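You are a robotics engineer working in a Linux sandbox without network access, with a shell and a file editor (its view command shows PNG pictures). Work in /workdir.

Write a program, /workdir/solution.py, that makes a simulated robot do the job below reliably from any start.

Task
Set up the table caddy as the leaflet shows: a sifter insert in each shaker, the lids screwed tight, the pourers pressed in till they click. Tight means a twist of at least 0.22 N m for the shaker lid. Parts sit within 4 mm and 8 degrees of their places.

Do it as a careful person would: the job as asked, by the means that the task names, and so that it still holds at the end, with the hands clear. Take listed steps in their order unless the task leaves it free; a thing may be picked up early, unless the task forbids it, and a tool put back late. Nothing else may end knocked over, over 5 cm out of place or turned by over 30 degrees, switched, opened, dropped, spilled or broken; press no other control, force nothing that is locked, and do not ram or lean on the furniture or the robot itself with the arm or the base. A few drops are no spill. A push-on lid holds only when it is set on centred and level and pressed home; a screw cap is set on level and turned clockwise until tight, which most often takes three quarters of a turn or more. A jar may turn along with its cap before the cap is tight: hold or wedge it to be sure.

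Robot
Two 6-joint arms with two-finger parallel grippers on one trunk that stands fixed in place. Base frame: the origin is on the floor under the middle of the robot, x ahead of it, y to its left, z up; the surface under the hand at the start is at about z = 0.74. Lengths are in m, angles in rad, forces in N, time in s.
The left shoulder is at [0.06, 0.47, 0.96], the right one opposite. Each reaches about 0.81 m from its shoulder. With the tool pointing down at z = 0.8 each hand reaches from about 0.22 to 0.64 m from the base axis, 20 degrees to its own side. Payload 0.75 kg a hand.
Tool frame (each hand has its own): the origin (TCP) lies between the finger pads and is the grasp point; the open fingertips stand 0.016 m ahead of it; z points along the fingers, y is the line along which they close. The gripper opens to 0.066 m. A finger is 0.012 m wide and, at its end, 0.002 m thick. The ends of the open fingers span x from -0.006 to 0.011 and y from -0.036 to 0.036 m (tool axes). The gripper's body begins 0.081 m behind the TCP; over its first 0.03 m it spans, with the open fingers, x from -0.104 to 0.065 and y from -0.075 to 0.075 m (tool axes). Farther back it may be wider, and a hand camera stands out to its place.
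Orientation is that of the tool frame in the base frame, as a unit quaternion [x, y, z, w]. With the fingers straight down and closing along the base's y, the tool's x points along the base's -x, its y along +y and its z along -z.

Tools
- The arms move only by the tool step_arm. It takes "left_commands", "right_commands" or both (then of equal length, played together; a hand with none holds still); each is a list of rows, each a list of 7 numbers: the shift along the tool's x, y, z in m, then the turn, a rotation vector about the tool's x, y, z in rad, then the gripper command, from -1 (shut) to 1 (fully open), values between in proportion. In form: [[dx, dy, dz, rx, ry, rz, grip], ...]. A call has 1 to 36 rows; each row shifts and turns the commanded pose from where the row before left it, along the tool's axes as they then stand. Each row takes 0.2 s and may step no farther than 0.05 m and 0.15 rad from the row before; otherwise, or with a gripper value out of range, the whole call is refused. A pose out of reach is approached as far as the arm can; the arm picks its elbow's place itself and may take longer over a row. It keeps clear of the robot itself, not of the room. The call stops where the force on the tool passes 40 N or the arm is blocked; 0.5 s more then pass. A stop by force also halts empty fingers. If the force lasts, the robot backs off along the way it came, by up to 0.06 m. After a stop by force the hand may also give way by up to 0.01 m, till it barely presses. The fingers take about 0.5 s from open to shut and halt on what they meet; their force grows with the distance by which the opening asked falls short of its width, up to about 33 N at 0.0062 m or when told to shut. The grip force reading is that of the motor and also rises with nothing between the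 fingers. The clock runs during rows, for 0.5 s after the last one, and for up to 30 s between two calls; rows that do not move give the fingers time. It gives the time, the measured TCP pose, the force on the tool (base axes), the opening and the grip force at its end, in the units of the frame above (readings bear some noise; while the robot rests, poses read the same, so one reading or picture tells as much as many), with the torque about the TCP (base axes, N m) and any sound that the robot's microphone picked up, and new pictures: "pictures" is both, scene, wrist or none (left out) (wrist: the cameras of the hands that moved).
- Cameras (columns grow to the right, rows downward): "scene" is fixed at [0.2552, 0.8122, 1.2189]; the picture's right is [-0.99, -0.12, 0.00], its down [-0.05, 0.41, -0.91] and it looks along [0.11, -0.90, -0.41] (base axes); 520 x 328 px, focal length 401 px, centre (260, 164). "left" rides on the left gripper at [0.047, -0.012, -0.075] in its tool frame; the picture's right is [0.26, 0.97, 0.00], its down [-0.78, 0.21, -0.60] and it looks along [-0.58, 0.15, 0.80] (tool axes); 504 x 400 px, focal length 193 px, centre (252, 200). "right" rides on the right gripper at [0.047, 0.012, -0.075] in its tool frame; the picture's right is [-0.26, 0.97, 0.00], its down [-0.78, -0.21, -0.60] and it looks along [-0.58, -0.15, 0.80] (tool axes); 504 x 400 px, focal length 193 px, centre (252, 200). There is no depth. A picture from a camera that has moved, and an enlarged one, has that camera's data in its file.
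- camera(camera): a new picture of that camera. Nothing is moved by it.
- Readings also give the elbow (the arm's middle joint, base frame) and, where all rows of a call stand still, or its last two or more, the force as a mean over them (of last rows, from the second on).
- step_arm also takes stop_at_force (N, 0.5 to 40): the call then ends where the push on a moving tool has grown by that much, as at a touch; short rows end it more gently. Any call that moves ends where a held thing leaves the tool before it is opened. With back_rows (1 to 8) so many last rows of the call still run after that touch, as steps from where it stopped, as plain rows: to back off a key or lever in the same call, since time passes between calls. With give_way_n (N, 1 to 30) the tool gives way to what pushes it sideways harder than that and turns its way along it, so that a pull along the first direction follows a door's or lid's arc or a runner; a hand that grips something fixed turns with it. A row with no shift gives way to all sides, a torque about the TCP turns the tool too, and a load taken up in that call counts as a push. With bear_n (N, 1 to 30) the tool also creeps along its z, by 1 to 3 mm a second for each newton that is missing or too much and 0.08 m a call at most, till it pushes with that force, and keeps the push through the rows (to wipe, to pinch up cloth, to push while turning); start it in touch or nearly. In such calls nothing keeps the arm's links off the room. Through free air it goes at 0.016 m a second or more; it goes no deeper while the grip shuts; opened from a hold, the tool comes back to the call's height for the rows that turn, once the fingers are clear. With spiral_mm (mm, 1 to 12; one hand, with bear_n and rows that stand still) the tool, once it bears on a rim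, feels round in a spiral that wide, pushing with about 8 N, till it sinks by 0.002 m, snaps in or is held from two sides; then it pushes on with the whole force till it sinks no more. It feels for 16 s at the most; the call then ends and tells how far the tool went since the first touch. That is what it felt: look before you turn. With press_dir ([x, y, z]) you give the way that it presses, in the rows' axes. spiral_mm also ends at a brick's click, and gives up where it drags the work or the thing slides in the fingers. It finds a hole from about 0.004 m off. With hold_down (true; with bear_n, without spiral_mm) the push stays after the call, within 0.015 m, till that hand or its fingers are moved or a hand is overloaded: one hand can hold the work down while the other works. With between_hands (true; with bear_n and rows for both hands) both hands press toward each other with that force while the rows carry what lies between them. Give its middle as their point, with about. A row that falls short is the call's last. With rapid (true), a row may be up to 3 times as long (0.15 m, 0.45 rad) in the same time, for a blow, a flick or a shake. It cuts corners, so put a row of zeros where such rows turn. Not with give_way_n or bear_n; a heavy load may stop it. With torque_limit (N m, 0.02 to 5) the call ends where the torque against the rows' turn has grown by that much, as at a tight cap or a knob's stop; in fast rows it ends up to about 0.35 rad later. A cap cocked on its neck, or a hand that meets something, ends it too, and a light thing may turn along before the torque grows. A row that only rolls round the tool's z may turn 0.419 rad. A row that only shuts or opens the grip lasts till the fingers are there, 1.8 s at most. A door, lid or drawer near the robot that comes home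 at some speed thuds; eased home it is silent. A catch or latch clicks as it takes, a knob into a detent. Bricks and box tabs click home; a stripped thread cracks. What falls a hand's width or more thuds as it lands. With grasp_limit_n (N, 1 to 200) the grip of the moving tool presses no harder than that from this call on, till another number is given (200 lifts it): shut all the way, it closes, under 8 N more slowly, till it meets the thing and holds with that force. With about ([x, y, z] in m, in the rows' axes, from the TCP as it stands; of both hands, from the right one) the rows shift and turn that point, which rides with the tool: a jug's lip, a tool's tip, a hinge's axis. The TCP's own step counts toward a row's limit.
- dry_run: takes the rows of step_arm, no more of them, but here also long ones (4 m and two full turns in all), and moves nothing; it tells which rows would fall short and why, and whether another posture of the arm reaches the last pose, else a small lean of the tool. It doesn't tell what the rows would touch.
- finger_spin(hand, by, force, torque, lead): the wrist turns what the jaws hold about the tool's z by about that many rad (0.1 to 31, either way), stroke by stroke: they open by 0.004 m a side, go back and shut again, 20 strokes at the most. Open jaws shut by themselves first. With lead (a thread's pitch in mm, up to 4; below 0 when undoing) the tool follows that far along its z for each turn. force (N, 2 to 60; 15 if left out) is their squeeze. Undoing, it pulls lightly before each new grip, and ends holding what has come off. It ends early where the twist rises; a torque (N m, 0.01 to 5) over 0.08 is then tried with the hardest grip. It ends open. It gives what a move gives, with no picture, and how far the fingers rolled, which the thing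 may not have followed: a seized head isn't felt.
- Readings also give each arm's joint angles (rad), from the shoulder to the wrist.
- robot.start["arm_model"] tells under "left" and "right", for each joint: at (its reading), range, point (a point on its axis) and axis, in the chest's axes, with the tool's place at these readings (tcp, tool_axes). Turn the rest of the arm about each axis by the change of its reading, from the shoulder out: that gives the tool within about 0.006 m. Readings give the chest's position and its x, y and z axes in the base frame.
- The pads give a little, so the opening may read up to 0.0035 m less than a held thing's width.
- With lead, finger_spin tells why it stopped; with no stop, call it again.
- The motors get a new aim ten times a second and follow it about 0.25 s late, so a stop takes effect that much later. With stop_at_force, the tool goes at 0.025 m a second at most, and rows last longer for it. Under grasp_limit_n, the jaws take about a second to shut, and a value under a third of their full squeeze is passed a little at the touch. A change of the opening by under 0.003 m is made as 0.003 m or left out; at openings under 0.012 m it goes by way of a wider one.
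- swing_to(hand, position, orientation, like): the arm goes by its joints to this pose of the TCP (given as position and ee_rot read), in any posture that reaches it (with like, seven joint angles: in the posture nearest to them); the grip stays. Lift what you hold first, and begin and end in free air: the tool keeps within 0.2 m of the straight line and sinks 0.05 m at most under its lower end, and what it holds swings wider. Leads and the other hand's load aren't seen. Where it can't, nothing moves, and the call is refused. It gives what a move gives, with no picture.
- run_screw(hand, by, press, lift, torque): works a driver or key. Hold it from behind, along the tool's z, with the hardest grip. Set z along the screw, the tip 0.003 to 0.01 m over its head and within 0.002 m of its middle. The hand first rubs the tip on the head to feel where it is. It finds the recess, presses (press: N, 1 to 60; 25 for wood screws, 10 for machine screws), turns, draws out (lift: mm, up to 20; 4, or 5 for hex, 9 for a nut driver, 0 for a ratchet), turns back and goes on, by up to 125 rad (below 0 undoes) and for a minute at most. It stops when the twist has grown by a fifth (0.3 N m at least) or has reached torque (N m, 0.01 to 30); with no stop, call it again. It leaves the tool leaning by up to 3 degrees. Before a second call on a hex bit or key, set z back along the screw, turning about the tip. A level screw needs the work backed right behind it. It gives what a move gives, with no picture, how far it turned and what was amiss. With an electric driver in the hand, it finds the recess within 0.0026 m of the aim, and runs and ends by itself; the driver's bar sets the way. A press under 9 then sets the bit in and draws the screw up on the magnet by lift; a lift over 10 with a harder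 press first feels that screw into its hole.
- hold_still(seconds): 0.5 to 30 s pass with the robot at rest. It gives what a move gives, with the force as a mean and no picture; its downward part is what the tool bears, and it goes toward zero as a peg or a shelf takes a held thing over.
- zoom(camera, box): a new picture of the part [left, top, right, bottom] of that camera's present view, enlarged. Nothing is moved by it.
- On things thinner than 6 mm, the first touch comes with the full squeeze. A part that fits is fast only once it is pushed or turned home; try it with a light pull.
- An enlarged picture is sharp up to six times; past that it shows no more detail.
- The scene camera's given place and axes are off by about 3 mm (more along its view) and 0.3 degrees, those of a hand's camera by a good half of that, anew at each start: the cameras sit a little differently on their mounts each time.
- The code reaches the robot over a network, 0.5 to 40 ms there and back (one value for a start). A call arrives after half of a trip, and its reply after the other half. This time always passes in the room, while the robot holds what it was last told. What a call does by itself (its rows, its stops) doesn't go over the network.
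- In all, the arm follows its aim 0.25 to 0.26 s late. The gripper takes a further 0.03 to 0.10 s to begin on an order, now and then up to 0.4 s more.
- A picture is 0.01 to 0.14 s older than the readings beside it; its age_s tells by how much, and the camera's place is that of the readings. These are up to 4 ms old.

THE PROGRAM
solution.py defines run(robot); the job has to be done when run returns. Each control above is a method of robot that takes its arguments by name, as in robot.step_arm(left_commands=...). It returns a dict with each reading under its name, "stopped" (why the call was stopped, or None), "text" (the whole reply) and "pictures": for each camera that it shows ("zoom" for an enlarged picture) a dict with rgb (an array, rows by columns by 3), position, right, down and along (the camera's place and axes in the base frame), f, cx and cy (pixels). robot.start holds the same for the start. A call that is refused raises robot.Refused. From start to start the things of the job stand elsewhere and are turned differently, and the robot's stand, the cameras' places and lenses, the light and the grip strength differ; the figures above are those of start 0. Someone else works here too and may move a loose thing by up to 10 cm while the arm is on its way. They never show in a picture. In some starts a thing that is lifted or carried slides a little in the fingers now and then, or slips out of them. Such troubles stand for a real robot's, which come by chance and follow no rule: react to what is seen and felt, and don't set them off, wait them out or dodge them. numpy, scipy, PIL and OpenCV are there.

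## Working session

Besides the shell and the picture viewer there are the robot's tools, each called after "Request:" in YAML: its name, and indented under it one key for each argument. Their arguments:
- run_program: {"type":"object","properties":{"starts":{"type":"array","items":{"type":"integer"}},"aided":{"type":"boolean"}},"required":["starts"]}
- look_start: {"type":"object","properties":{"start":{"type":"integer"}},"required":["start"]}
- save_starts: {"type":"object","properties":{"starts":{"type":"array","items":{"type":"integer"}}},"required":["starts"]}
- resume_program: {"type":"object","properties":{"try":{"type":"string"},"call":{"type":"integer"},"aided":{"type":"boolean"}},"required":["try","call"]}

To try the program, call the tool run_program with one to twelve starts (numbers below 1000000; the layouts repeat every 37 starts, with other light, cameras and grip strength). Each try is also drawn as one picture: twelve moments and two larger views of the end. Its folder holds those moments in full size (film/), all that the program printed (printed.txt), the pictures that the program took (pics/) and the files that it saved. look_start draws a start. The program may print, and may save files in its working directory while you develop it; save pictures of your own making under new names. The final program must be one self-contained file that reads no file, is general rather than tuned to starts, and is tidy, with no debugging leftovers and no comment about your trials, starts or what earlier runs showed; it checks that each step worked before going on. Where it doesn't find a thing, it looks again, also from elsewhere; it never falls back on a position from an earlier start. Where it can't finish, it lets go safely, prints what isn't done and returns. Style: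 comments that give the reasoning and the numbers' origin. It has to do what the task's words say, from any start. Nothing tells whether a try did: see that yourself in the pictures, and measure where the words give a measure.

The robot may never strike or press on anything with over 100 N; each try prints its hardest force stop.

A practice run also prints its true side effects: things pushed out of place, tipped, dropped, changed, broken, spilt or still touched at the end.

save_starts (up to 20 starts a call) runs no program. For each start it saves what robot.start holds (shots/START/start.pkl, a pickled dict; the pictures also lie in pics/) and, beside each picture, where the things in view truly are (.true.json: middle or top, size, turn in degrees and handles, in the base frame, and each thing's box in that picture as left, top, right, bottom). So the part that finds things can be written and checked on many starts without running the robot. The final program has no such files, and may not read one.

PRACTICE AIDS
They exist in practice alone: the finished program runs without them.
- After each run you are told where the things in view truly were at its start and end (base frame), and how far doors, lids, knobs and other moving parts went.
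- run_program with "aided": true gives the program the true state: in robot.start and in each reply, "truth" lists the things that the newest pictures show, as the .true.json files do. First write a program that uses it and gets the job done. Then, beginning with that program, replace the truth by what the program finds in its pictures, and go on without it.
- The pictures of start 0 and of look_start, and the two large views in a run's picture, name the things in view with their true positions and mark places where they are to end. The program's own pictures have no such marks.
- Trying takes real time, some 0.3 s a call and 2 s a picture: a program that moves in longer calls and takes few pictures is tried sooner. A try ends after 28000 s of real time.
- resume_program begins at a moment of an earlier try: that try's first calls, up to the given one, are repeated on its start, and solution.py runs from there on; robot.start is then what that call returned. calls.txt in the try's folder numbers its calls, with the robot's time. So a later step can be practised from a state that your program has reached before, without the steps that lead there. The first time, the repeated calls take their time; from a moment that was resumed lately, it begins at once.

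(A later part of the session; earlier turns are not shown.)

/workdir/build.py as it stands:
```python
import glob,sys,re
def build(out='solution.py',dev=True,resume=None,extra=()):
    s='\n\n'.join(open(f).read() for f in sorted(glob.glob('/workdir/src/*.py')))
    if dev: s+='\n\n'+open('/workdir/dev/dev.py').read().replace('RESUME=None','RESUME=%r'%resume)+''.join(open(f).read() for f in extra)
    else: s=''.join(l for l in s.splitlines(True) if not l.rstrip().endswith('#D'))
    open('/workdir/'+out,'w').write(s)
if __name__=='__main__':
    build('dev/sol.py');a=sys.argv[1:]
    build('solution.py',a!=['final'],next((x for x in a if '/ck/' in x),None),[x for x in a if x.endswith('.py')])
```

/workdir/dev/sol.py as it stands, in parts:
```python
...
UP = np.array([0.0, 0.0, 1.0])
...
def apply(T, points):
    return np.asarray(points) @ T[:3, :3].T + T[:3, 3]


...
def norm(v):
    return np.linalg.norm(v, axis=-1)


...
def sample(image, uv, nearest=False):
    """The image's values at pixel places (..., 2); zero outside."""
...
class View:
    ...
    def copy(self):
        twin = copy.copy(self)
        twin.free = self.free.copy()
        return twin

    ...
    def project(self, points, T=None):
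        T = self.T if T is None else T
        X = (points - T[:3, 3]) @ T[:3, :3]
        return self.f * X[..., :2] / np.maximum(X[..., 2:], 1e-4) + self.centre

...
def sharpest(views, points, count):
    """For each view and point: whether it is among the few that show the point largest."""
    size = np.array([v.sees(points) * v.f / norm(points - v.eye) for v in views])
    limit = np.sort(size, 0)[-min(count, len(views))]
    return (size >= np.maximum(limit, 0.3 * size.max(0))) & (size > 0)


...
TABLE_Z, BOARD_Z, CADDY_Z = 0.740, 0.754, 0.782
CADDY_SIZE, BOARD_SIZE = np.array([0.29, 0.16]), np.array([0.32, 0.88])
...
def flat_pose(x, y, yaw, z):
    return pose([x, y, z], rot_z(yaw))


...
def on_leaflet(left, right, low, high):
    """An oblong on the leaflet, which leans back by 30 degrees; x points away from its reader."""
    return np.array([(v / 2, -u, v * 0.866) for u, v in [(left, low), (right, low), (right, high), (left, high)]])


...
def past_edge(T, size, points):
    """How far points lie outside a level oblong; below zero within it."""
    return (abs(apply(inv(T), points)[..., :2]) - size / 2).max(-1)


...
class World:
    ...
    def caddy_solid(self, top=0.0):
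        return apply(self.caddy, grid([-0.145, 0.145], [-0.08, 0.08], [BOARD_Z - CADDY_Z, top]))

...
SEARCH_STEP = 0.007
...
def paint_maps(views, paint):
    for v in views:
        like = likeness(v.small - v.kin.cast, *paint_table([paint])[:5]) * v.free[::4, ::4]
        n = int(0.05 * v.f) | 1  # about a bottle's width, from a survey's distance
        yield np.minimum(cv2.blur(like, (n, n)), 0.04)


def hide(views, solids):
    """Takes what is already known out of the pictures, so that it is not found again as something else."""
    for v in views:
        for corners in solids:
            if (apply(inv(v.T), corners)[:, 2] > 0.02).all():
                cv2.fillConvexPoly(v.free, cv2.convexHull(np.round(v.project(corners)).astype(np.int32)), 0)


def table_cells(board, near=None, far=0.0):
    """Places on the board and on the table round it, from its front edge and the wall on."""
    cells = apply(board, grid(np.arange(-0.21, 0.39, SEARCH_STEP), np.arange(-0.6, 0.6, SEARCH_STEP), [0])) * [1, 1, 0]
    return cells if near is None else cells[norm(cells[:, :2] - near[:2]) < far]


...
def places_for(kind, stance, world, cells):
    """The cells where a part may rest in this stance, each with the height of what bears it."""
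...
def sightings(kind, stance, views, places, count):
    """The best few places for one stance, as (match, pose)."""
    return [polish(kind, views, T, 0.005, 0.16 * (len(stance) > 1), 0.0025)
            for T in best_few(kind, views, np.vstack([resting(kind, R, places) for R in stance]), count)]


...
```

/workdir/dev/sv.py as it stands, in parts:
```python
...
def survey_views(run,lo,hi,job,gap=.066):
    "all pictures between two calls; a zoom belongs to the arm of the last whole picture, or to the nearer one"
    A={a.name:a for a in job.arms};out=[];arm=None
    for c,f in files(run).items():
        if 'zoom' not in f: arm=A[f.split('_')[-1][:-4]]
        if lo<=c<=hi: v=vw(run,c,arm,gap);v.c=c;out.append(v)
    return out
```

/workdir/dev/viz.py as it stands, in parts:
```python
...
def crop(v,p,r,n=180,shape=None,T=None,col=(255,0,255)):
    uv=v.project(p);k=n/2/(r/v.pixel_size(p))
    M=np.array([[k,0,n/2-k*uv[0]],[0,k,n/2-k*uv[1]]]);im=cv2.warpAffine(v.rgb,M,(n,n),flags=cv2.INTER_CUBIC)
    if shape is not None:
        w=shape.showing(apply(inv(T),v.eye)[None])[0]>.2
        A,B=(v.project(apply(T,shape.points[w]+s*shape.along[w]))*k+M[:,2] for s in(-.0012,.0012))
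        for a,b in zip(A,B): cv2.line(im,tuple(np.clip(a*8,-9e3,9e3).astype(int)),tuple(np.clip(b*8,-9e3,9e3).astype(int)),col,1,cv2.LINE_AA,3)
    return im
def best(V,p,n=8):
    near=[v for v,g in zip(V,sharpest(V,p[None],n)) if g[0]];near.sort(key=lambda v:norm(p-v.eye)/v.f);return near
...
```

```bash
cd /workdir && cat src/64_planning.py; cat dev/t70.py dev/t71.py dev/t75.py dev/sv.py
```

```text
# ---------------------------------------------------------------- planning
REGRASP = 3.0  # the cost of setting a part down on its way, to take it again
# How the open hand may come to a part: how far out of square, how much wider than usual, and the cost.
# Only a lying bottle is taken out of square, by two sides; it rolls as the pads close.
APPROACHES = np.array([(0, 0, 0), (0, -0.007, 3), (0.35, 0.01, 2), (-0.35, 0.01, 2)])
LID_OPENING = 0.056  # the lid is 0.046 wide


def free_spots(heights, radius, count):
    """Places on the board with nothing within a radius: roomy ones, and spread all over it."""
    clear = (abs(heights.plain - BOARD_Z) < 0.001).reshape(MAP_SHAPE)
    room = cv2.distanceTransform(clear.astype(np.uint8), cv2.DIST_L2, 5) * MAP_STEP
    places = level(MAP_CORNER + (np.argwhere(room > radius) + 0.5) * MAP_STEP, BOARD_Z)
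    room, apart, spots = room[room > radius], np.full(len(places), 0.1), []
    while len(spots) < count and apart.max(initial=0) > 0.03:
        spots.append(places[(apart * np.minimum(room, 0.07) * (apart > 0.03)).argmax()])
        apart = np.minimum(apart, norm(places - spots[-1]))
    return np.array(spots).reshape(-1, 3)


def put_downs(world, heights, kind, stance=None):
    """Poses in which a part can wait, upright unless a stance is given. Small parts can also wait on
    the caddy, which often takes up all the room that both hands reach."""
    pockets = [world.caddy @ pose([*PLACES[k.name][:2], -POCKET_DEPTH]) for k in CRUETS if world.is_free(k.name)]
    upright, more = stance is None, []
    if kind is CARD and upright:  # from corner to corner of a pocket, leaning on its rim
        poses = [T @ pose(R=R @ rot_z(np.pi / 4) @ rot_x(0.19)) for T in pockets for R in turned(2 * np.pi, 4)]
        return np.reshape(poses, (-1, 4, 4))
    if kind is POT and upright:
        more = pockets
    if kind in (LID, INSERT) and upright:  # where the walls between the pockets meet the back wall
        more = [world.caddy @ pose([x, 0.06, 0]) for x in (-0.07, 0, 0.07)]
    stance = turned(kind.period, 1 + 3 * (kind in BOTTLES) + 5 * (kind is POURER)) if upright else stance
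    spots = free_spots(heights, norm(kind.hull[:, :2]).max() + 0.005, 40 if len(stance) == 1 else 20)
    poses = np.vstack([resting(kind, R, spots) for R in stance])
    poses = poses[[past_edge(world.board, BOARD_SIZE, apply(T, kind.hull)).max() < -0.006 for T in poses]]
    more = np.reshape(more, (-1, 4, 4))
    return np.vstack([poses[heights.room(poses, kind.body, -0.002) > 1],
                      more[heights.room(more, kind.body, -POCKET_DEPTH - 0.002) > 1]])


def shunned(tools, failed):
    """The cost of coming with the hand turned much as it was when something went wrong."""
    return sum(3 * np.exp(-norm(tools[..., :3, :3] - T[:3, :3]).sum(-1)) for T in failed)


class Leg:
    """One carry: this arm takes the part by a grasp and brings it to a seat, or to a pose on the board."""

    def __init__(self, cost, part, arm, hold, approach, width, goal, seat):
        self.cost, self.part, self.arm, self.hold, self.width = cost, part, arm, hold, width
        self.goal, self.seat = goal, seat
        self.taking = pose(R=rot_z(approach[0])) @ hold  # the tool in the part's frame before the pads square it
        self.opening = opening_for(width + approach[1])


class Planner:
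    """Finds the cheapest way for a part to a seat, with up to two stops on the way."""

    def __init__(self, world, arms):
        self.world, self.arms, self.known = world, arms, {}

    def remember(self, key, compute):
            self.known[key] = compute()

    def taking(self, part):
        """For each arm and grasp: its cost, and the turn and the approach that have this cost."""
        def compute():
            heights, grasps = self.world.heights(part, *(part.seat.under if part.seat else [])), GRASPS[part.kind]
            cost = []
            for roll, wider, extra in APPROACHES[:4 if part.kind in BOTTLES and abs(part.pose[2, 2]) < 0.6 else 2]:
                T = part.pose @ pose(R=rot_z(roll))
                some, tools = grasp_efforts(self.arms, heights, part.kind, T[None], wider=wider)[0], T @ grasps.poses
                some[:, (grasps.width != 0.045) & (roll != 0)] = np.inf
                lever = norm((backed(tools, -PAD)[..., :3, 3] - apply(T, 0.85 * part.kind.middle))[..., :2])
                extra += 8 * (lever > 0.047)  # a cruet that lies would pivot about its neck
                cost.append(some + extra + shunned(tools, part.failed))
            cost = np.array(cost)
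            return cost.min((0, 3)) + grasps.cost, cost.min(0).argmin(-1), APPROACHES[cost.min(3).argmin(0)]
        return self.remember(part, compute)

    def seat_efforts(self, seat, heights, turn=np.eye(4)):
        """The hand needs room at the seat, and also while the part is tipped on its way in."""
        cost = grasp_efforts(self.arms, heights, seat.kind, (seat.pose @ turn)[None])[0]
        for a, arm in enumerate(self.arms):
            T = tipped(seat, arm, rise=-EASING[seat.kind][3]) @ turn
            cost[a] = np.maximum(cost[a], grasp_efforts([arm], heights, seat.kind, T[None], backs=(0,))[0, 0])
        grasps = GRASPS[seat.kind]
        return cost + grasps.seat_cost[:, None] + shunned(seat.pose @ turn @ grasps.poses, seat.failed)

    def seating(self, seat, *others, gone=None):
        """As it will be once the seats `others` are filled, and the part `gone` is in the hand."""
        def compute():
            extra = [Part(s.kind, s.pose) for s in others]
            self.world.parts += extra
            heights = self.world.heights(gone, *seat.under)
            del self.world.parts[len(self.world.parts) - len(extra):]
            return cheapest(self.seat_efforts(seat, heights))
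        return self.remember((seat, others, gone), compute)

    def least(self, seat, *others):
        return (self.seating(seat, *others)[0] + GRASPS[seat.kind].cost).min()

    def stops(self, part, seats):
        """Poses to set a part down at, the seat of each if any, and their grasps' costs and turns."""
        kind, lying = part.kind, bool(abs(part.pose[2, 2]) < 0.6)
        leaning = bool(kind in (LID, INSERT) and part.pose[2, 2] < 0.8)
        rolled = bool(lying and kind.period == np.pi / 2 and abs(part.pose[2, :2]).min() > 0.4)

        def compute():
            heights, poses = self.world.heights(), []
            # A lying part may first have to be turned round, to be taken from its top end.
            # A flat one that leans far may be let go tilted, to rock back onto its foot.
            for stance in ([None] + lying * [[R @ rot_z(np.pi / 4 * rolled) for R in tilted(np.pi / 2, 12)]]
                           + leaning * [tilted(0.6, 6)]):
                poses += list(put_downs(self.world, heights, kind, stance))
            stops, cost = [(T, None) for T in poses], grasp_efforts(self.arms, heights, kind, np.reshape(poses, (-1, 4, 4)))
            for seat in seats if kind is POURER else []:  # it can wait loosely in any cruet, turned any way
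                heights, turns = self.world.heights(*seat.under), [pose(R=R) for R in turned(2 * np.pi, 12)]
                stops += [(seat.pose @ turn, seat) for turn in turns]
                cost = np.vstack([cost, [self.seat_efforts(seat, heights, turn) for turn in turns]])
            return stops, *cheapest(cost)
        return self.remember((id(GRASPS[kind]), lying, rolled, leaning), compute)

    def first_leg(self, part, seat, seats):
        """The first carry of the best way, with the whole way's cost; None if there is none."""
        grasps = GRASPS[part.kind]
        take, take_turn, approach = self.taking(part)
        put, put_turn = self.seating(seat, gone=part if norm(part.middle - seat.mouth[:3, 3]) < 0.2 else None)

        def leg(costs, turns, goal, to):
            a, g = np.unravel_index(costs.argmin(), costs.shape)
            hold = grasps.poses[g, take_turn[a, g]]
            # The part's frame is turned by one of its equal turns, so that the hold stays the same.
            return Leg(costs[a, g], part, self.arms[a], hold, approach[a, g], grasps.width[g],
                       goal @ grasps.poses[g, turns[a, g]] @ inv(hold), to)

        best = leg(take + put, put_turn, seat.pose, seat)
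        if best.cost > REGRASP + 0.3 and np.isfinite(take.min() + put.min()):
            stops, cost, turn = self.stops(part, seats)
            if stops:
                onward = (cost + grasps.cost + put).min((1, 2)) + REGRASP
                if ((take + cost).min((1, 2)) + onward).min() > 4 * REGRASP:
                    onward = np.minimum(onward, (cost + grasps.cost + (cost + onward[:, None, None]).min(0)).min((1, 2)) + REGRASP)
                total = take + cost + onward[:, None, None]
                k = total.min((1, 2)).argmin()
                best = min(best, leg(total[k], turn[k], *stops[k]), key=lambda leg: leg.cost)
        return best if np.isfinite(best.cost) else None

    def next_leg(self, pairs):
        """Of these (part, seat) pairs, the one to go on with: a cheap one, and before all one whose
        seat would be hard to get at once the others are filled. The pourers begin far from the tray,
        so that one can be handed over in a nearer cruet."""
        seats = list(dict.fromkeys(seat for _, seat in pairs))
        empty = [s for s in seats if s.occupant is None]
        legs = []
        for part, seat in pairs:
            leg = self.first_leg(part, seat, empty) if seat.occupant in (None, part) else None
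            if leg:
                now, last = self.least(seat), self.least(seat, *(s for s in empty if s is not seat))
                far = norm((seat.mouth - self.world.tray)[:2, 3]) * (seat.kind is POURER)
                legs.append((min(leg.cost, 8) - 2 * min(last - now, 8) - 100 * far - 50 * bool(part.seat), leg))
        return min(legs, key=lambda pair: pair[0], default=(0, None))[1]


# How a part is eased in: it is tipped, its lowest point dips into the mouth, slides to the
# mouth's wall, which centres it, and then it is set upright. The numbers are the distance of
# that point from the axis, the angle, how far inside the wall it dips, how deep, how far it is
# pushed past the wall, and how deep it is set upright. A lid goes over its neck, so its lowest
# point starts outside. A shaker rocks in its pocket, so its neck gives way to an insert.
# A pourer's plug tapers, so it goes straight in.
EASING = {**dict.fromkeys(SHAKERS, (0.030, 0.15, 0.003, 0.003, 0.002, 0.006)),
          **dict.fromkeys(CRUETS, (0.030, 0.12, 0.003, 0.003, 0.002, 0.006)),
          POT: (0.015, 0.2, 0.003, 0.003, 0.002, 0.006), INSERT: (0.015, 0.27, 0.0035, 0.0035, 0.004, 0.004),
          LID: (0.020, 0.2, -0.002, 0.006, 0.0015, 0.009), CARD: (0.028, 0.25, 0.006, 0.008, 0.002, 0.008),
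          POURER: (0.008, 0, -0.0007, 0.003, 0, 0.005)}


def low_side(seat, arm):
    """A part is tipped towards the shoulder, since a soft arm that presses down drifts the other
    way; a bottle over its nearest corner, the card over its nearer end."""
    mouth = seat.mouth
    turn = heading(arm.shoulder - mouth[:3, 3]) - heading(mouth[:, 0])
    if seat.kind.period == np.pi / 2:
        turn -= wrap(turn - np.pi / 4, np.pi / 2)
    elif seat.kind is CARD:
        turn -= wrap(turn, np.pi)
    return compass(heading(mouth[:, 0]) + turn)


def tipped(seat, arm, share=1.0, slide=0.0, rise=0.0, mouth=None):
    """The part's pose over its seat, tipped by a share of its angle, then slid and raised."""
    reach, angle = EASING[seat.kind][:2]
    mouth, side = seat.mouth if mouth is None else mouth, low_side(seat, arm)
    low = mouth[:3, 3] + side * reach
    return pose(low + side * slide + UP * rise, rot(np.cross(UP, side) * angle * share)) @ pose(-low) @ mouth


def twist_plan(world, arms, lid):
    """The arm and the run of tool poses, clockwise from above, for the strokes that turn a lid.
    A long run needs few strokes, and an upright hand turns by its wrist alone."""
    heights, best = world.heights(lid, *lid.seat.under), (np.inf, None, None)
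    for arm, holds in itertools.product(arms, GRASPS[LID].poses[:, ::-1]):
        tools = lid.pose @ holds
        cost = effort(arm, heights, tools, LID_OPENING)
        cost[~(norm(arm.inverse(tools) - arm.inverse(np.roll(tools, 1, 0))) < 1)] = np.inf  # the wrist's range ends there
        entry = effort(arm, heights, tools, LID_OPENING, (0.02, 0.045, STAND_OFF))
        for first, count in itertools.product(range(len(tools)), range(3, 11)):
            run = (first + np.arange(count)) % len(tools)
            total = cost[run].max() + entry[run].max() / 2 + 16 / (count - 1) + 2 * (1 + tools[0, 2, 2]) + holds[0, 2, 0] / 2
            if total < best[0]:
                best = total, arm, holds[run]
    return best[1:]


def spout_plan(world, arms, pourer, angle):
    """The arm, and the run of tool poses, for turning a pourer where it sits."""
    grasps, poses = GRASPS[POURER], pourer.pose @ pose(R=rot_z(np.linspace(0, angle, 3)))
    cost = grasp_efforts(arms, world.heights(pourer, *pourer.seat.under), POURER, poses).max(0)[..., 0]
    cost += grasps.cost + grasps.seat_cost
    a, g = np.unravel_index(cost.argmin(), cost.shape)
    return arms[a] if np.isfinite(cost[a, g]) else None, poses @ grasps.poses[g, 0]


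def seats_cost(world, arms, caddy):
    """What the empty seats will cost, each in its turn, with the caddy at this pose."""
    model, costs = World(world.board, caddy), []
    model.leaflet = world.leaflet
    for seats, real_seats in zip(model.steps, world.steps):
        costs += [Planner(model, arms).least(seat) for seat, real in zip(seats, real_seats) if not real.filled]
        for seat in seats:
            model.parts.append(Part(seat.kind, seat.pose))
            model.parts[-1].seat = seat
    return np.minimum(costs, 30)


def wall_grasp(world, arms, shift):
    """The cost, arm, tool pose and width for sliding the caddy by a wall between two empty pockets.
    The pull should pass near its middle, or it turns."""
    heights, best = world.heights(caddy_top=-POCKET_DEPTH), (np.inf, None, None, 0)
    for one, other in itertools.combinations([k.name for k in BOTTLES if world.is_free(k.name)], 2):
        a, b = (apply(world.caddy, [*PLACES[name][:2], -0.009]) for name in (one, other))
        if norm(b - a) < 0.075:
            tools = np.array([pose((a + b) / 2) @ grasp(0, heading(b - a) + side * np.pi / 2, lean)
                              for side in (1, -1) for lean in span(0.6, 0.15)])
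            lever = abs(np.cross((a + b) / 2 - world.caddy[:3, 3], unit(shift))[2])
            for arm in arms:
                cost = 60 * lever + 3 * (1 + tools[:, 2, 2]) + np.maximum(
                    *(effort(arm, heights, pose(by) @ tools, 0.04, (0, 0.03, STAND_OFF)) for by in (0 * shift, shift)))
                best = min(best, (cost.min(), arm, tools[cost.argmin()], norm(b - a) - PLACES[one][2]), key=lambda g: g[0])
    return best


def slide_plan(world, arms):
    """At the board's far edge some seats are out of easy reach. Returns the shift that helps most,
    and the grasp for it; or None. The caddy stays within 0.038 m of where it stood."""
    now = seats_cost(world, arms, world.caddy)
    if now.max(initial=0) < 6:
        return None
    heights, best, plan = world.heights(caddy_top=BOARD_Z - CADDY_Z), now.sum() - 4, None
    foot = level(rectangle(0, 0, *CADDY_SIZE, 0.008)[0][:, :2], BOARD_Z - CADDY_Z + 0.003)
    for far, way in grid([0.025, 0.038], np.pi + span(1.2, 0.4)):
        shift = (world.first_caddy - world.caddy)[:3, 3] + far * compass(way)
        path = pose(np.outer(np.linspace(0.2, 1, 9), shift)) @ world.caddy
        if norm(shift) > 0.012 and heights.room(path, foot).min() > 0:
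            cost, *hold = wall_grasp(world, arms, shift)
            if np.isfinite(cost):
                cost = cost / 2 + seats_cost(world, arms, path[-1]).sum()
                if cost < best:
                    best, plan = cost, (shift, *hold)
    return plan
from sv import *
run='047_start160';job=ck(run,200);W=job.world;V=survey_views(run,1,196,job);print(len(V))
K=KN['olive oil'];T=flat_pose(.581,-.45,np.radians(-77),BOARD_Z)
m,T=polish(K,V,T,.005,.16,.0025);print(m,T[:3,3],K.sure)
H=[v.copy() for v in V];hide(H,[s for p in W.parts for s in p.solids]+[W.caddy_solid()])
print(polish(K,H,T,.005,.16,.0025)[0])
cells=table_cells(W.board);some=keyed(K,H,cells,.06);print(norm(some[:,:2]-T[:2,3]).min(),np.argmin(norm(some[:,:2]-T[:2,3])),len(some))
for p in W.parts: print(p.kind.name,p.middle.round(3),round(p.match,2),end='; ')
L=[]
for v in best(V,apply(T,K.middle),10):
    L.append(crop(v,apply(T,K.middle),.08,240,K.shape,T)[...,::-1].copy());g,s=K.shape.evidence(v,np.float32(T[None]),.002);cv2.putText(L[-1],'%d %.2f'%(v.c,g[0]/(s[0]+1e-6)),(2,12),0,.45,(0,255,0),1)
L+=[crop(v,apply(T,K.middle),.08,240)[...,::-1].copy() for v in best(V,apply(T,K.middle),10)]
tile(L,5,1)
from sv import *
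run='047_start162';job=ck(run,446);W=job.world;A=job.arms[0];L=[]
seat=W.steps[1][1];sh=seat.below.occupant
for c in (466,478,490,502,514):
    v=vw(run,c,A,.0346);m,C=locate_caddy(W,[v],seat.mouth[:3,3]);T=C@inv(W.caddy)@sh.pose
    L.append(crop(v,apply(T,UP*.06),.05,300,sh.shape,T)[...,::-1].copy())
for c in (464,476,488,500,512): L.append(cv2.resize(cv2.imread(files(run)[c]),(378,300)))
V=survey_views(run,553,577,job)
p=np.array([.52,-.006,.777])
for v in best(V,p,5): L.append(crop(v,p,.05,300)[...,::-1].copy())
tile(L,5,.85)
from sv import *
names=[k.name for k in BOTTLES]
def scan(h,hold=None):
    arm=Fake(h['v'],h['kind'],h['hold'] if hold is None else hold,h['gap'],h['w']);view=h['v']
    kind, T = arm.load.kind, inv(arm.hold);shape=kind.shape
    pads = pose(UP * PAD, rot_y(np.arctan2(T[0, 2], T[2, 2])))
    view, T = view.copy(), inv(pads) @ T
    view.T = inv(arm.pose @ pads) @ view.T
    twists = grid(span(0.01, 0.002), [0], np.arange(-10, 7) * 0.002, [0], span(1.3, 0.05), [0])
    moves = pose(twists[:, :3], rot_y(twists[:, 4]))
    unusual = np.log1p(norm(twists / [0.0025, 1, 0.0025, 1, 0.05, 1]) ** 2)
    good,seen=np.hstack([np.array(shape.evidence(view, np.float32(m @ T), 0.002)) for m in np.array_split(moves,16)])
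    match = good / (np.maximum(seen, seen[unusual.argmin()]) + 0.02)
    return twists,unusual,match
if __name__=='__main__':
  R=[]
  for d in sorted(glob.glob('/workdir/runs/04[237]_*')):
    run=os.path.basename(d);job=ck(run,200)
    for leg in legs(run):
        if leg['kind'] not in BOTTLES: continue
        for i,(c,_,l) in enumerate([e for e in leg['ev'] if e[1]=='held']):
            arm=[a for a in job.arms if a.name==leg['arm']][0];gap=float(l.split()[-1])
            h=dict(kind=leg['kind'],v=vw(run,c,arm,gap),hold=grasp(leg['z'],np.pi/4 if abs(leg['w']-.0566)<1e-3 else 0,leg['lean']),gap=gap,w=leg['w'])
            if leg['w']<.04:
                holds=[grasp(leg['z'],y,leg['lean']) for y in np.arange(4)*np.pi/8];S=[scan(h,x) for x in holds];j=np.argmax([s[2].max() for s in S]);tw,un,m=S[j]
            else: tw,un,m=scan(h)
            k=np.where(un>2.5,m,0).argmax()
            R.append((run[-3:],c,i,leg['kind'].name,leg['w'],leg['z'],leg['lean'],round(m[un<1.4].max(),2),round(m[un<2.5].max(),2),round(m[k],2),(tw[k]*DEG)[[0,2,4]].round().tolist(),l.split()[3]))
  pickle.dump(R,open('t75.pkl','wb'))
  for r in sorted(R,key=lambda r:r[7]/r[9])[:70]: print(*r)
  print(len(R))
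from hd import *
def survey_views(run,lo,hi,job,gap=.066):
    "all pictures between two calls; a zoom belongs to the arm of the last whole picture, or to the nearer one"
    A={a.name:a for a in job.arms};out=[];arm=None
    for c,f in files(run).items():
        if 'zoom' not in f: arm=A[f.split('_')[-1][:-4]]
        if lo<=c<=hi: v=vw(run,c,arm,gap);v.c=c;out.append(v)
    return out
```

```bash
cd /workdir && export OMP_NUM_THREADS=1 OPENBLAS_NUM_THREADS=1 && cat src/50_shapes.py | sed -n 1,175p; cat src/55_kinds.py; cat dev/hd.py dev/rp.py
```

```text
# ---------------------------------------------------------------- the parts' shapes
# A shape is a list of short edge pieces. Its frame lies in the middle of its foot, z up.
# Measures are in mm here, taken from close pictures of the parts.

def ring(radius, count=20):
    a = np.arange(count) * 2 * np.pi / count
    return np.c_[np.cos(a), np.sin(a)] * radius * 2 / (1 + np.cos(np.pi / count))


def square(half, corner):
    """A square with rounded corners."""
    return np.array([(half - corner) * np.sqrt(2) * compass((k + 0.5) * np.pi / 2)[:2]
                     + corner * compass((k + j / 2) * np.pi / 2)[:2] for k in range(4) for j in range(3)])


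def edge(a, b, normal, outward, paint, weight, beyond=None):
    """Pieces of about 9 mm. A face's edge shows while the face does; the edge between two
    faces of a round wall (`beyond` is the second) shows where it is the wall's outline."""
    count = max(1, int(round(norm(b - a) / 9)))
    return [(a + (b - a) * (k + 0.5) / count, unit(b - a), normal, outward,
             np.zeros(3) if beyond is None else beyond, paint, weight * norm(b - a) / count)
            for k in range(count)]


def face(corners, paint, weight=1.0, hole=False):
    """A flat face or a mark on one; its corners go anticlockwise seen from outside."""
    corners = np.array(corners, float)
    following = np.roll(corners, -1, 0)
    normal = unit(np.cross(corners, following).sum(0))
    return sum((edge(a, b, normal, np.cross(unit(b - a), normal) * (-1 if hole else 1), paint, weight)
                for a, b in zip(corners, following)), [])


def level(outline, z):
    return np.c_[outline, np.full(len(outline), z)]


def wall(low, high, paint, weight=1.0, rims=(True, True)):
    """The wall between two outlines."""
    along = unit(np.roll(low, -1, 0) - low)
    normals = unit(np.cross(along, high - low))
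    pieces = []
    for k, n in enumerate(normals):
        j, rise = (k + 1) % len(low), np.cross(n, along[k])
        pieces += edge(low[k], high[k], n, unit(n + normals[k - 1]), paint, weight, normals[k - 1])
        if rims[0]:
            pieces += edge(low[k], low[j], n, -rise, paint, weight)
        if rims[1]:
            pieces += edge(high[k], high[j], n, rise, paint, weight)
    return pieces


def block(outline, z0, z1, paint, top=None, weight=1.0):
    low, high = level(outline, z0), level(outline, z1)
    return (wall(low, high, paint, weight, (True, False)) + face(high, top or paint, weight)
            + face(low[::-1], paint, weight))


def marks(left, right, low, high, distance, sides, paint, weight):
    """The same oblong mark on several upright sides, the first of them facing along y."""
    corners = np.array([[distance, left, low], [distance, right, low], [distance, right, high], [distance, left, high]])
    return sum((face(corners @ rot_z(np.pi / 2 + 2 * np.pi * k / sides).T, paint, weight) for k in range(sides)), [])


def tube(radius, z0, z1, paint, weight=1.0, rims=(False, False), count=20):
    return wall(level(ring(radius, count), z0), level(ring(radius, count), z1), paint, weight, rims)


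def disc(radius, z, paint, weight=1.0, hole=False, at=(0, 0), count=20):
    return face(level(ring(radius, count) + at, z), paint, weight, hole)


def skyline(radius, z, paint, weight=1.0):
    """The top rim of a round wall, where it is the part's outline."""
    corners = level(ring(radius), z)
    return sum((edge(a, b, n, unit(n + UP), paint, weight, UP) for a, b in zip(corners, np.roll(corners, -1, 0))
                for n in [np.cross(unit(b - a), UP)]), [])


def bottle_edges(label, contents, label_z, inner, filled, neck_z, height, neck, bore):
    return (marks(-15.3, 15.3, label_z - 8.1, label_z + 8.1, 22.6, 4, label, 2.0)
            + block(square(inner, 3.5), 3, filled, contents, weight=0.7)
            + tube(neck, neck_z, height, "glass", 0.3)
            + disc(neck, height, "glass", 0.3) + disc(bore, height, "glass", 0.3, True))


def insert_edges():
    return (tube(18, 7, 12.2, "white", 0.3, (True, False)) + disc(18.2, 12.5, "white", 0.5) + skyline(18.1, 12.6, "white")
            + disc(2.4, 12.5, "black", 4.0, count=6)
            + tube(14.7, 0, 3, "white", 0.4, (True, False)) + face(level(ring(15), 0)[::-1], "white", 0.5))


def lid_edges():
    return (tube(22.5, 0.5, 19, "black", 1.0, (True, False)) + disc(22.3, 19.6, "lid top")
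            + face(level(ring(22.5), 0.5)[::-1], "black"))


def pot_edges():
    return (tube(15, 0, 42.5, "mirror", 0.5, (True, False)) + disc(14.8, 43, "steel")
            + face(level(ring(14.8), 0)[::-1], "mirror")
            + tube(11, 46, 61, "picks", 1.0, (True, True), 12))


SHEET = np.array([(28, 1), (-28, 1), (-28, -1), (28, -1)])


def card_edges():
    """The sheet above its holder, its red band, and the stem and the bar of its number."""
    return (wall(level(SHEET, 15), level(SHEET, 100), "mirror", 0.7, (False, False)) + face(level(SHEET, 100), "paper", 0.5)
            + marks(-28, 28, 93.2, 100, 1, 2, "red", 1.0)
            + marks(3.3, 11.5, 29.5, 72, 1, 2, "red", 1.0) + marks(-15.5, 15.5, 37, 43.5, 1, 2, "red", 1.0))


def pourer_edges():
    """Its plug, which is narrower at the foot; the collar and its cap; the spout, bent towards x."""
    knee, tip = (level(ring(radius, 8), 0) @ rot_y(bend).T + at
                 for radius, bend, at in [(3.5, 0.25, (0, 0, 47.7)), (2.5, 0.5, (8.2, 0, 63.7))])
    return (wall(level(ring(6.1, 12), 1), level(ring(8.1, 12), 5.6), "black", 1.0, (True, False))
            + tube(8.1, 5.6, 13, "black", count=12) + face(level(ring(6.1, 12), 1)[::-1], "black", 0.5)
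            + tube(12.5, 18, 26.5, "black", 1.0, (True, False)) + disc(12.5, 27.5, "black")
            + face(level(ring(12.5), 18)[::-1], "black", 0.5)
            + disc(8.2, 30.2, "steel", count=12)
            + wall(level(ring(4.5, 8), 32), knee, "mirror", 0.5, (False, False))
            + wall(knee, tip, "mirror", 0.5, (False, False)) + face(tip, "mirror"))


def caddy_edges():
    """The rim of its top and of each pocket."""
    def oblong(x, y, length, width):
        return level((np.array([(-1, -1), (1, -1), (1, 1), (-1, 1)]) * (length / 2, width / 2) + (x, y)) * 1000, 0)
    return face(oblong(0, 0, *CADDY_SIZE), "rim", 0.5) + sum((face(oblong(*p), "wood", hole=True) for p in PLACES.values()), [])


def on_leaflet(left, right, low, high):
    """An oblong on the leaflet, which leans back by 30 degrees; x points away from its reader."""
    return np.array([(v / 2, -u, v * 0.866) for u, v in [(left, low), (right, low), (right, high), (left, high)]])


def leaflet_edges():
    """The sheet, and its dark plan of the caddy."""
    return face(on_leaflet(-212, 212, 3, 303), "paper", 0.3)[::3] + face(on_leaflet(38, 162, 15, 83), "brown")[::2]


# Each paint as close pictures show it: its hue in degrees (the heading of the first two
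# `tones`), how widely that strays, the least and the most saturation, and whether it is darker
# (-1) or lighter (1) than what lies beside it. Glare pales a colour and the board tinges it.
PAINTS = {
    "red": (15, 0.2, 0.3, 3, -1), "flakes": (45, 0.25, 0.15, 3, 0), "red oil": (25, 0.3, 0.08, 3, 0),
    "green": (116, 0.16, 0.25, 3, -1), "oregano": (105, 0.16, 0.1, 3, 0), "olive": (93, 0.1, 0.08, 3, 0),
    "yellow": (77, 0.1, 0.42, 3, -1), "cheese": (85, 0.16, 0.06, 0.5, 0),
    "blue": (230, 0.16, 0.12, 3, -1), "salt": (76, 0.16, -0.15, 0.17, 0),
    "purple": (-29, 0.3, 0.12, 3, -1), "vinegar": (70, 0.16, -0.1, 0.4, 0),
    "white": (56, 0.16, -0.15, 0.16, 1), "black": (62, 0.16, -0.15, 0.6, -1),
    "lid top": (68, 0.16, -0.15, 0.17, 0), "steel": (62, 0.16, -0.15, 0.2, 1),
    "mirror": (70, 0.16, -0.15, 0.7, 0), "picks": (66, 0.1, 0.1, 0.7, 0),
    "paper": (40, 0.16, -0.15, 0.25, 0), "glass": (90, 0.16, -0.3, 0.6, 0),
    "brown": (42, 0.25, 0.05, 3, -1), "wood": (42, 0.25, 0.05, 3, 1), "rim": (42, 0.25, 0.05, 3, 0),
}


def paint_table(paints):
    hue, *rest = np.float32([PAINTS[p] for p in paints]).T
    return np.array([np.cos(np.radians(hue)), np.sin(np.radians(hue)), *rest])


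def likeness(colours, c, s, strays, least, most):
    """From 0 to 1: how well colours match a paint, whose hue has this cosine and sine."""
    along = colours[..., 0] * c + colours[..., 1] * s
    across = (colours[..., 1] * c - colours[..., 0] * s) / (0.035 + strays * abs(along))
    return np.clip(np.minimum(along - least, most - along) * 10 + 0.5, 0, 1) * np.exp(-0.5 * across ** 2)


class Shape:
    def __init__(self, pieces):
        points, along, normal, outward, beyond, paints, weight = zip(*pieces)
# ---------------------------------------------------------------- the kinds of parts

def tilted(angle, count):
    """Tipped by an angle towards each of several headings."""
    return [rot_z(a) @ rot_y(angle) for a in np.arange(count) * 2 * np.pi / count]


def turned(period, count):
    return [rot_z(a) for a in np.arange(count) * period / count]


def sketch(edges, count=48):
    """A few pieces that stand for them all in a first, wide search."""
    edges = [e for e in edges if e[5] != "glass" and (not e[4].any() or e[4][2] == 1)]
    total = np.cumsum([e[6] for e in edges])
    picked = np.unique(np.searchsorted(total, (np.arange(count) + 0.5) / count * total[-1]))
    return [(*edges[k][:6], total[-1] / len(picked)) for k in picked]


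class Kind:
    """solids: (outline, from, to) in mm, which together hold the part.
    period: the turn about z after which it is the same again; 0 for a round part.
    key: a paint that few other things have. stances: the ways it may stand or lie.
    sure: a match that only the true part reaches; other places stay under 0.7 of it."""

    def __init__(self, name, edges, solids, period, key, stances, sure, sunk=22):
        self.name, self.period, self.key, self.stances, self.sure = name, period, key, stances, sure
        self.shape, self.sketch = Shape(edges), Shape(sketch(edges))
        # What still shows once it is in its place.
        self.seated = Shape([e for e in edges if e[0][2] > sunk])
        self.solids = [np.vstack([level(outline, z0), level(outline, z1)]) / 1000 for outline, z0, z1 in solids]
        self.hull = np.vstack(self.solids)
        # Points all over it, a centimetre or two apart.
        self.body = np.vstack([np.linspace(*np.split(s, 2), int(np.ptp(s[:, 2]) / 0.015) + 2).reshape(-1, 3)
                               for s in self.solids])
        self.height = self.hull[:, 2].max()
        self.middle = UP * self.height / 2
        self.radius = norm(self.hull - self.middle).max()

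    def shapes(self, T):
        """Its shape and its sketch at such a pose. A standing pourer's plug is hidden in its holder or
        under its collar, and a lying one shows little but the outlines that a sketch leaves out."""
        if self is POURER:
            return 2 * [self.seated if T[2, 2] > 0.9 else self.shape]
        return self.shape, self.sketch


# A bottle is square with cut corners. It stands, lies on a side, or lies on a cut corner.
BODY = np.array([(22.5, 17.5), (17.5, 22.5), (-17.5, 22.5), (-22.5, 17.5)])
BODY = np.vstack([BODY, -BODY])
BOTTLE_STANCES = [turned(np.pi / 2, 6), tilted(np.pi / 2, 24), [R @ rot_z(np.pi / 4) for R in tilted(np.pi / 2, 24)]]


def shaker(name, label, contents):
    return Kind(name, bottle_edges(label, contents, 34.2, 21.3, 51.5, 65, 78, 19, 16),
                [(BODY, 0, 60), (ring(19, 12), 60, 78)], np.pi / 2, label, BOTTLE_STANCES, 0.4)


def cruet(name, label, contents):
    return Kind(name, bottle_edges(label, contents, 63, 20.6, 79, 106, 122, 12.2, 8.7),
                [(BODY, 0, 90), (ring(19, 12), 90, 100), (ring(12.2, 12), 100, 122)], np.pi / 2, label,
                BOTTLE_STANCES, 0.4)


SHAKERS = [shaker("chilli flakes", "red", "flakes"), shaker("oregano", "green", "oregano"),
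           shaker("cheese", "yellow", "cheese"), shaker("salt", "blue", "salt")]
CRUETS = [cruet("olive oil", "green", "olive"), cruet("chilli oil", "red", "red oil"),
          cruet("vinegar", "purple", "vinegar")]
BOTTLES = SHAKERS + CRUETS
# Lids and inserts that have slid off the board lean on its edge.
INSERT = Kind("insert", insert_edges(), [(ring(15, 12), 0, 7.4), (ring(18, 12), 7.4, 13)], 0, None,
              [[np.eye(3)], tilted(0.8, 12)], 0.55, 7)
LID = Kind("lid", lid_edges(), [(ring(23, 12), 0, 20)], 0, None, [[np.eye(3)], tilted(0.53, 12)], 0.65, -1)
POT = Kind("toothpicks", pot_edges(), [(ring(15, 12), 0, 44), (ring(12, 12), 44, 62)], 0, None,
           [[np.eye(3)], tilted(np.pi / 2, 18), tilted(0.55, 8)], 0.45)
CARD = Kind("card", card_edges(), [(SHEET, 0, 100)], np.pi, None,
            [[R @ rot_x(lean) for R in turned(np.pi, 18) for lean in (0, -0.08, 0.08)]], 0.3)
POURER = Kind("pourer", pourer_edges(), [(ring(8.5, 12), 0, 18), (ring(12.5, 12), 18, 30), (ring(7.5, 8) + (3.5, 0), 30, 64)],
              2 * np.pi, None, [[np.eye(3)], tilted(np.pi / 2, 24)], 0.5, 17)
WANTED = {**dict.fromkeys(BOTTLES, 1), LID: 4, INSERT: 4, POURER: 3, CARD: 1, POT: 1}
# In the hand, a pale wall is seen from close by and mirrors the board; toothpicks hide the pot's far rim.
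HELD = {INSERT: Shape(tube(18, 7.4, 12.2, "mirror", 0.7, (True, False)) + disc(18, 12.6, "white")
                      + skyline(18.1, 12.6, "mirror", 0.7) + tube(15, 0.5, 7.4, "mirror", 0.7, (True, False))),
        POT: Shape(tube(15, 0, 42.5, "mirror", 1.0, (True, True)))}
SPOUT = Shape([e for e in pourer_edges() if e[0][2] > 48])  # from its bend on
CADDY, LEAFLET = Shape(caddy_edges()), Shape(leaflet_edges())
from rp import *
import glob
class Fake:
    def __init__(s,v,kind,hold,gap,w): s.pose,s.hold,s.load,s.gap,s.width=v.tool,hold,Part(kind,np.eye(4)),gap,w
def helds(pat,first=True,kinds=None):
    for d in sorted(sum((glob.glob('/workdir/runs/'+p+'_*') for p in pat.split(',')),[])):
        run=os.path.basename(d);job=ck(run,300 if '037' in run or '039' in run else 200)
        for leg in legs(run):
            if kinds and leg['kind'].name not in kinds: continue
            ev=[e for e in leg['ev'] if e[1]=='held' and 'wide' not in e[2]]
            for c,_,l in ev[:1 if first else 3]:
                arm=[a for a in job.arms if a.name==leg['arm']][0];gap=float(l.split()[-1])
                if gap<.0004: continue
                yaw=np.pi/4 if abs(leg['w']-.0566)<1e-3 else 0
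                yield dict(run=run,c=c,kind=leg['kind'],v=vw(run,c,arm,gap),hold=grasp(leg['z'],yaw,leg['lean']),gap=gap,w=leg['w'],leg=leg,log=l,arm=arm,neck=leg['kind'].period==np.pi/2 and leg['w']<.04)
def show(h,shape,hold,n=230,r=None):
    T=h['v'].tool@inv(hold);im=crop(h['v'],apply(T,h['kind'].middle),r or h['kind'].radius+.008,n,shape,T)[...,::-1].copy()
    cv2.putText(im,'%s:%d'%(h['run'].split('t')[-1],h['c']),(2,12),0,.4,(0,255,0),1);return im
if __name__=='__main__':
    L=[show(h,h['kind'].shape,h['hold'],190) for h in helds(sys.argv[1],True,sys.argv[2:])];print(len(L));tile(L[:42],7,.9)
from viz import *
import sol,os,re
from sp import files,tile
def ck(run,c):
    n=max(int(f) for f in os.listdir(f'/workdir/runs/{run}/ck') if int(f)<c);return loadck(f'/workdir/runs/{run}/ck/{n}')
def vw(run,c,arm,gap):
    f=files(run)[c];p=json.load(open(f[:-3]+'json'));p['rgb']=np.array(Image.open(f).convert('RGB'))
    v=View(p);v.kin=arm;v.joints=arm.inverse(v.given@inv(arm.mount));v.T=v.true_pose();v.mask_fingers(gap);v.tool=arm.true_pose(v.joints);return v
def legs(run):
    out=[]
    for l in open(f'/workdir/runs/{run}/log.txt'):
        w=l.split()
        if len(w)>2 and w[2]=='LEG':
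            m=re.match(r'(\d+) \S+ LEG (.*) (left|right) (\S+) (\S+) (\S+) (\S+) \[(.*?)\] (.*) \[(.*)\]',l);g=m.groups()
            out.append(dict(c=int(g[0]),kind=KN[g[1]],arm=g[2],w=float(g[4]),z=float(g[5]),lean=float(g[6]),p=np.array(g[7].split(),float),seat=g[8],ev=[]))
        elif out and len(w)>2 and w[0].isdigit(): out[-1]['ev'].append((int(w[0]),w[2],l))
    return out
def over(v,shape,T,col=(255,0,255)):
    im=v.rgb.copy();w=shape.showing(apply(inv(T),v.eye)[None])[0]>.2
    A,B=(v.project(apply(T,shape.points[w]+s*shape.along[w])) for s in(-.001,.001))
    for a,b in zip(A,B): cv2.line(im,tuple(np.clip(a*8,-9e3,9e3).astype(int)),tuple(np.clip(b*8,-9e3,9e3).astype(int)),col,1,cv2.LINE_AA,3)
    return im[...,::-1].copy()
```

```bash
cd /workdir/dev && export OMP_NUM_THREADS=1 OPENBLAS_NUM_THREADS=1 && python3 ../build.py >/dev/null 2>&1; cd /workdir && python3 build.py; cd dev; time python3 t70.py
```

```text
96
0.5272116743718905 [ 0.581 -0.45   0.755] 0.4
0.48627935519018983
0.04040528301648583 652 1224
chilli flakes [0.647 0.31  0.793] 0.57; oregano [0.647 0.173 0.795] 0.62; cheese [0.698 0.375 0.794] 0.64; salt [0.411 0.403 0.795] 0.4; chilli oil [ 0.651 -0.458  0.816] 0.51; vinegar [ 0.454 -0.451  0.816] 0.54; lid [0.551 0.389 0.764] 0.8; lid [0.634 0.242 0.765] 0.76; lid [0.466 0.263 0.765] 0.73; insert [0.486 0.171 0.761] 1.08; insert [0.562 0.225 0.762] 1.05; insert [0.566 0.308 0.762] 1.02; insert [0.389 0.303 0.761] 0.98; pourer [ 0.478 -0.3    0.79 ] 0.69; pourer [ 0.479 -0.37   0.79 ] 0.67; pourer [ 0.478 -0.23   0.79 ] 0.68; card [ 0.557 -0.35   0.808] 0.68; toothpicks [ 0.672 -0.379  0.785] 0.65; lid [0.379 0.183 0.762] 0.72; 
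real	0m2.579s
user	0m2.432s
sys	0m0.120s
```

```bash
cd /workdir/dev && export OMP_NUM_THREADS=1 OPENBLAS_NUM_THREADS=1 && cat > t76.py <<'E'
from sv import *
run='047_start160';job=ck(run,200);W=job.world;V=survey_views(run,1,196,job)
K=KN['olive oil'];T=flat_pose(.581,-.45,np.radians(-77),BOARD_Z)
H=[v.copy() for v in V];hide(H,[s for p in W.parts for s in p.solids]+[W.caddy_solid()]+[apply(W.leaflet, on_leaflet(-212, 212, 0, 303) / 1000)])
cells=table_cells(W.board)
ims=[]
for z in (.03,.063):
    middles, votes = cells + UP * (BOARD_Z + z), 0
    chosen = sharpest(H, middles, 8)
    for v, patch, used in zip(H, paint_maps(H, K.key), chosen):
        votes = votes + used * sample(patch, v.project(middles) / 4)
    s=votes/(chosen.sum(0)+.5);k=norm(cells[:,:2]-T[:2,3]).argmin();print(z,s[k],(s>s[k]).sum(),len(cells),s.max())
    n=len(np.arange(-0.21, 0.39, SEARCH_STEP));im=cv2.cvtColor(np.uint8(s.reshape(n,-1)/.04*255),cv2.COLOR_GRAY2BGR);im.reshape(-1,3)[k]=(0,0,255)
    ims.append(cv2.resize(im,None,fx=4,fy=4,interpolation=0))
L=[crop(v,apply(T,K.middle),.08,172)[...,::-1].copy() for v in best(V,apply(T,K.middle),8)]
cv2.imwrite('/workdir/m.png',np.vstack([np.hstack(ims),np.hstack(L)]))
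import time
for wide in(0,1):
    t=time.time();some=cells if wide else cells[past_edge(W.board, BOARD_SIZE, cells) < 0.01]
    f=[(round(m,2),P[:3,3].round(3),P[2,2].round(1)) for st in K.stances[:None if wide else 1] for m,P in sightings(K,st,H,places_for(K,st,W,some),2)];print(f,time.time()-t)
E
python3 t76.py
```

```text
0.03 0.025862038135528564 1755 14792 0.037647057982052076
0.063 0.028126369504367605 1425 14792 0.037647057982052076
[(np.float64(0.49), array([ 0.581, -0.45 ,  0.755]), np.float64(1.0)), (np.float64(0.26), array([ 0.598, -0.46 ,  0.74 ]), np.float64(1.0))] 0.36264586448669434
[(np.float64(0.49), array([ 0.581, -0.45 ,  0.755]), np.float64(1.0)), (np.float64(0.13), array([ 0.612, -0.468,  0.742]), np.float64(1.0)), (np.float64(0.18), array([ 0.612, -0.498,  0.776]), np.float64(0.0)), (np.float64(0.16), array([ 0.569, -0.43 ,  0.775]), np.float64(0.0)), (np.float64(0.11), array([ 0.622, -0.484,  0.782]), np.float64(0.0)), (np.float64(0.12), array([ 0.598, -0.512,  0.782]), np.float64(0.0))] 5.713251113891602
```

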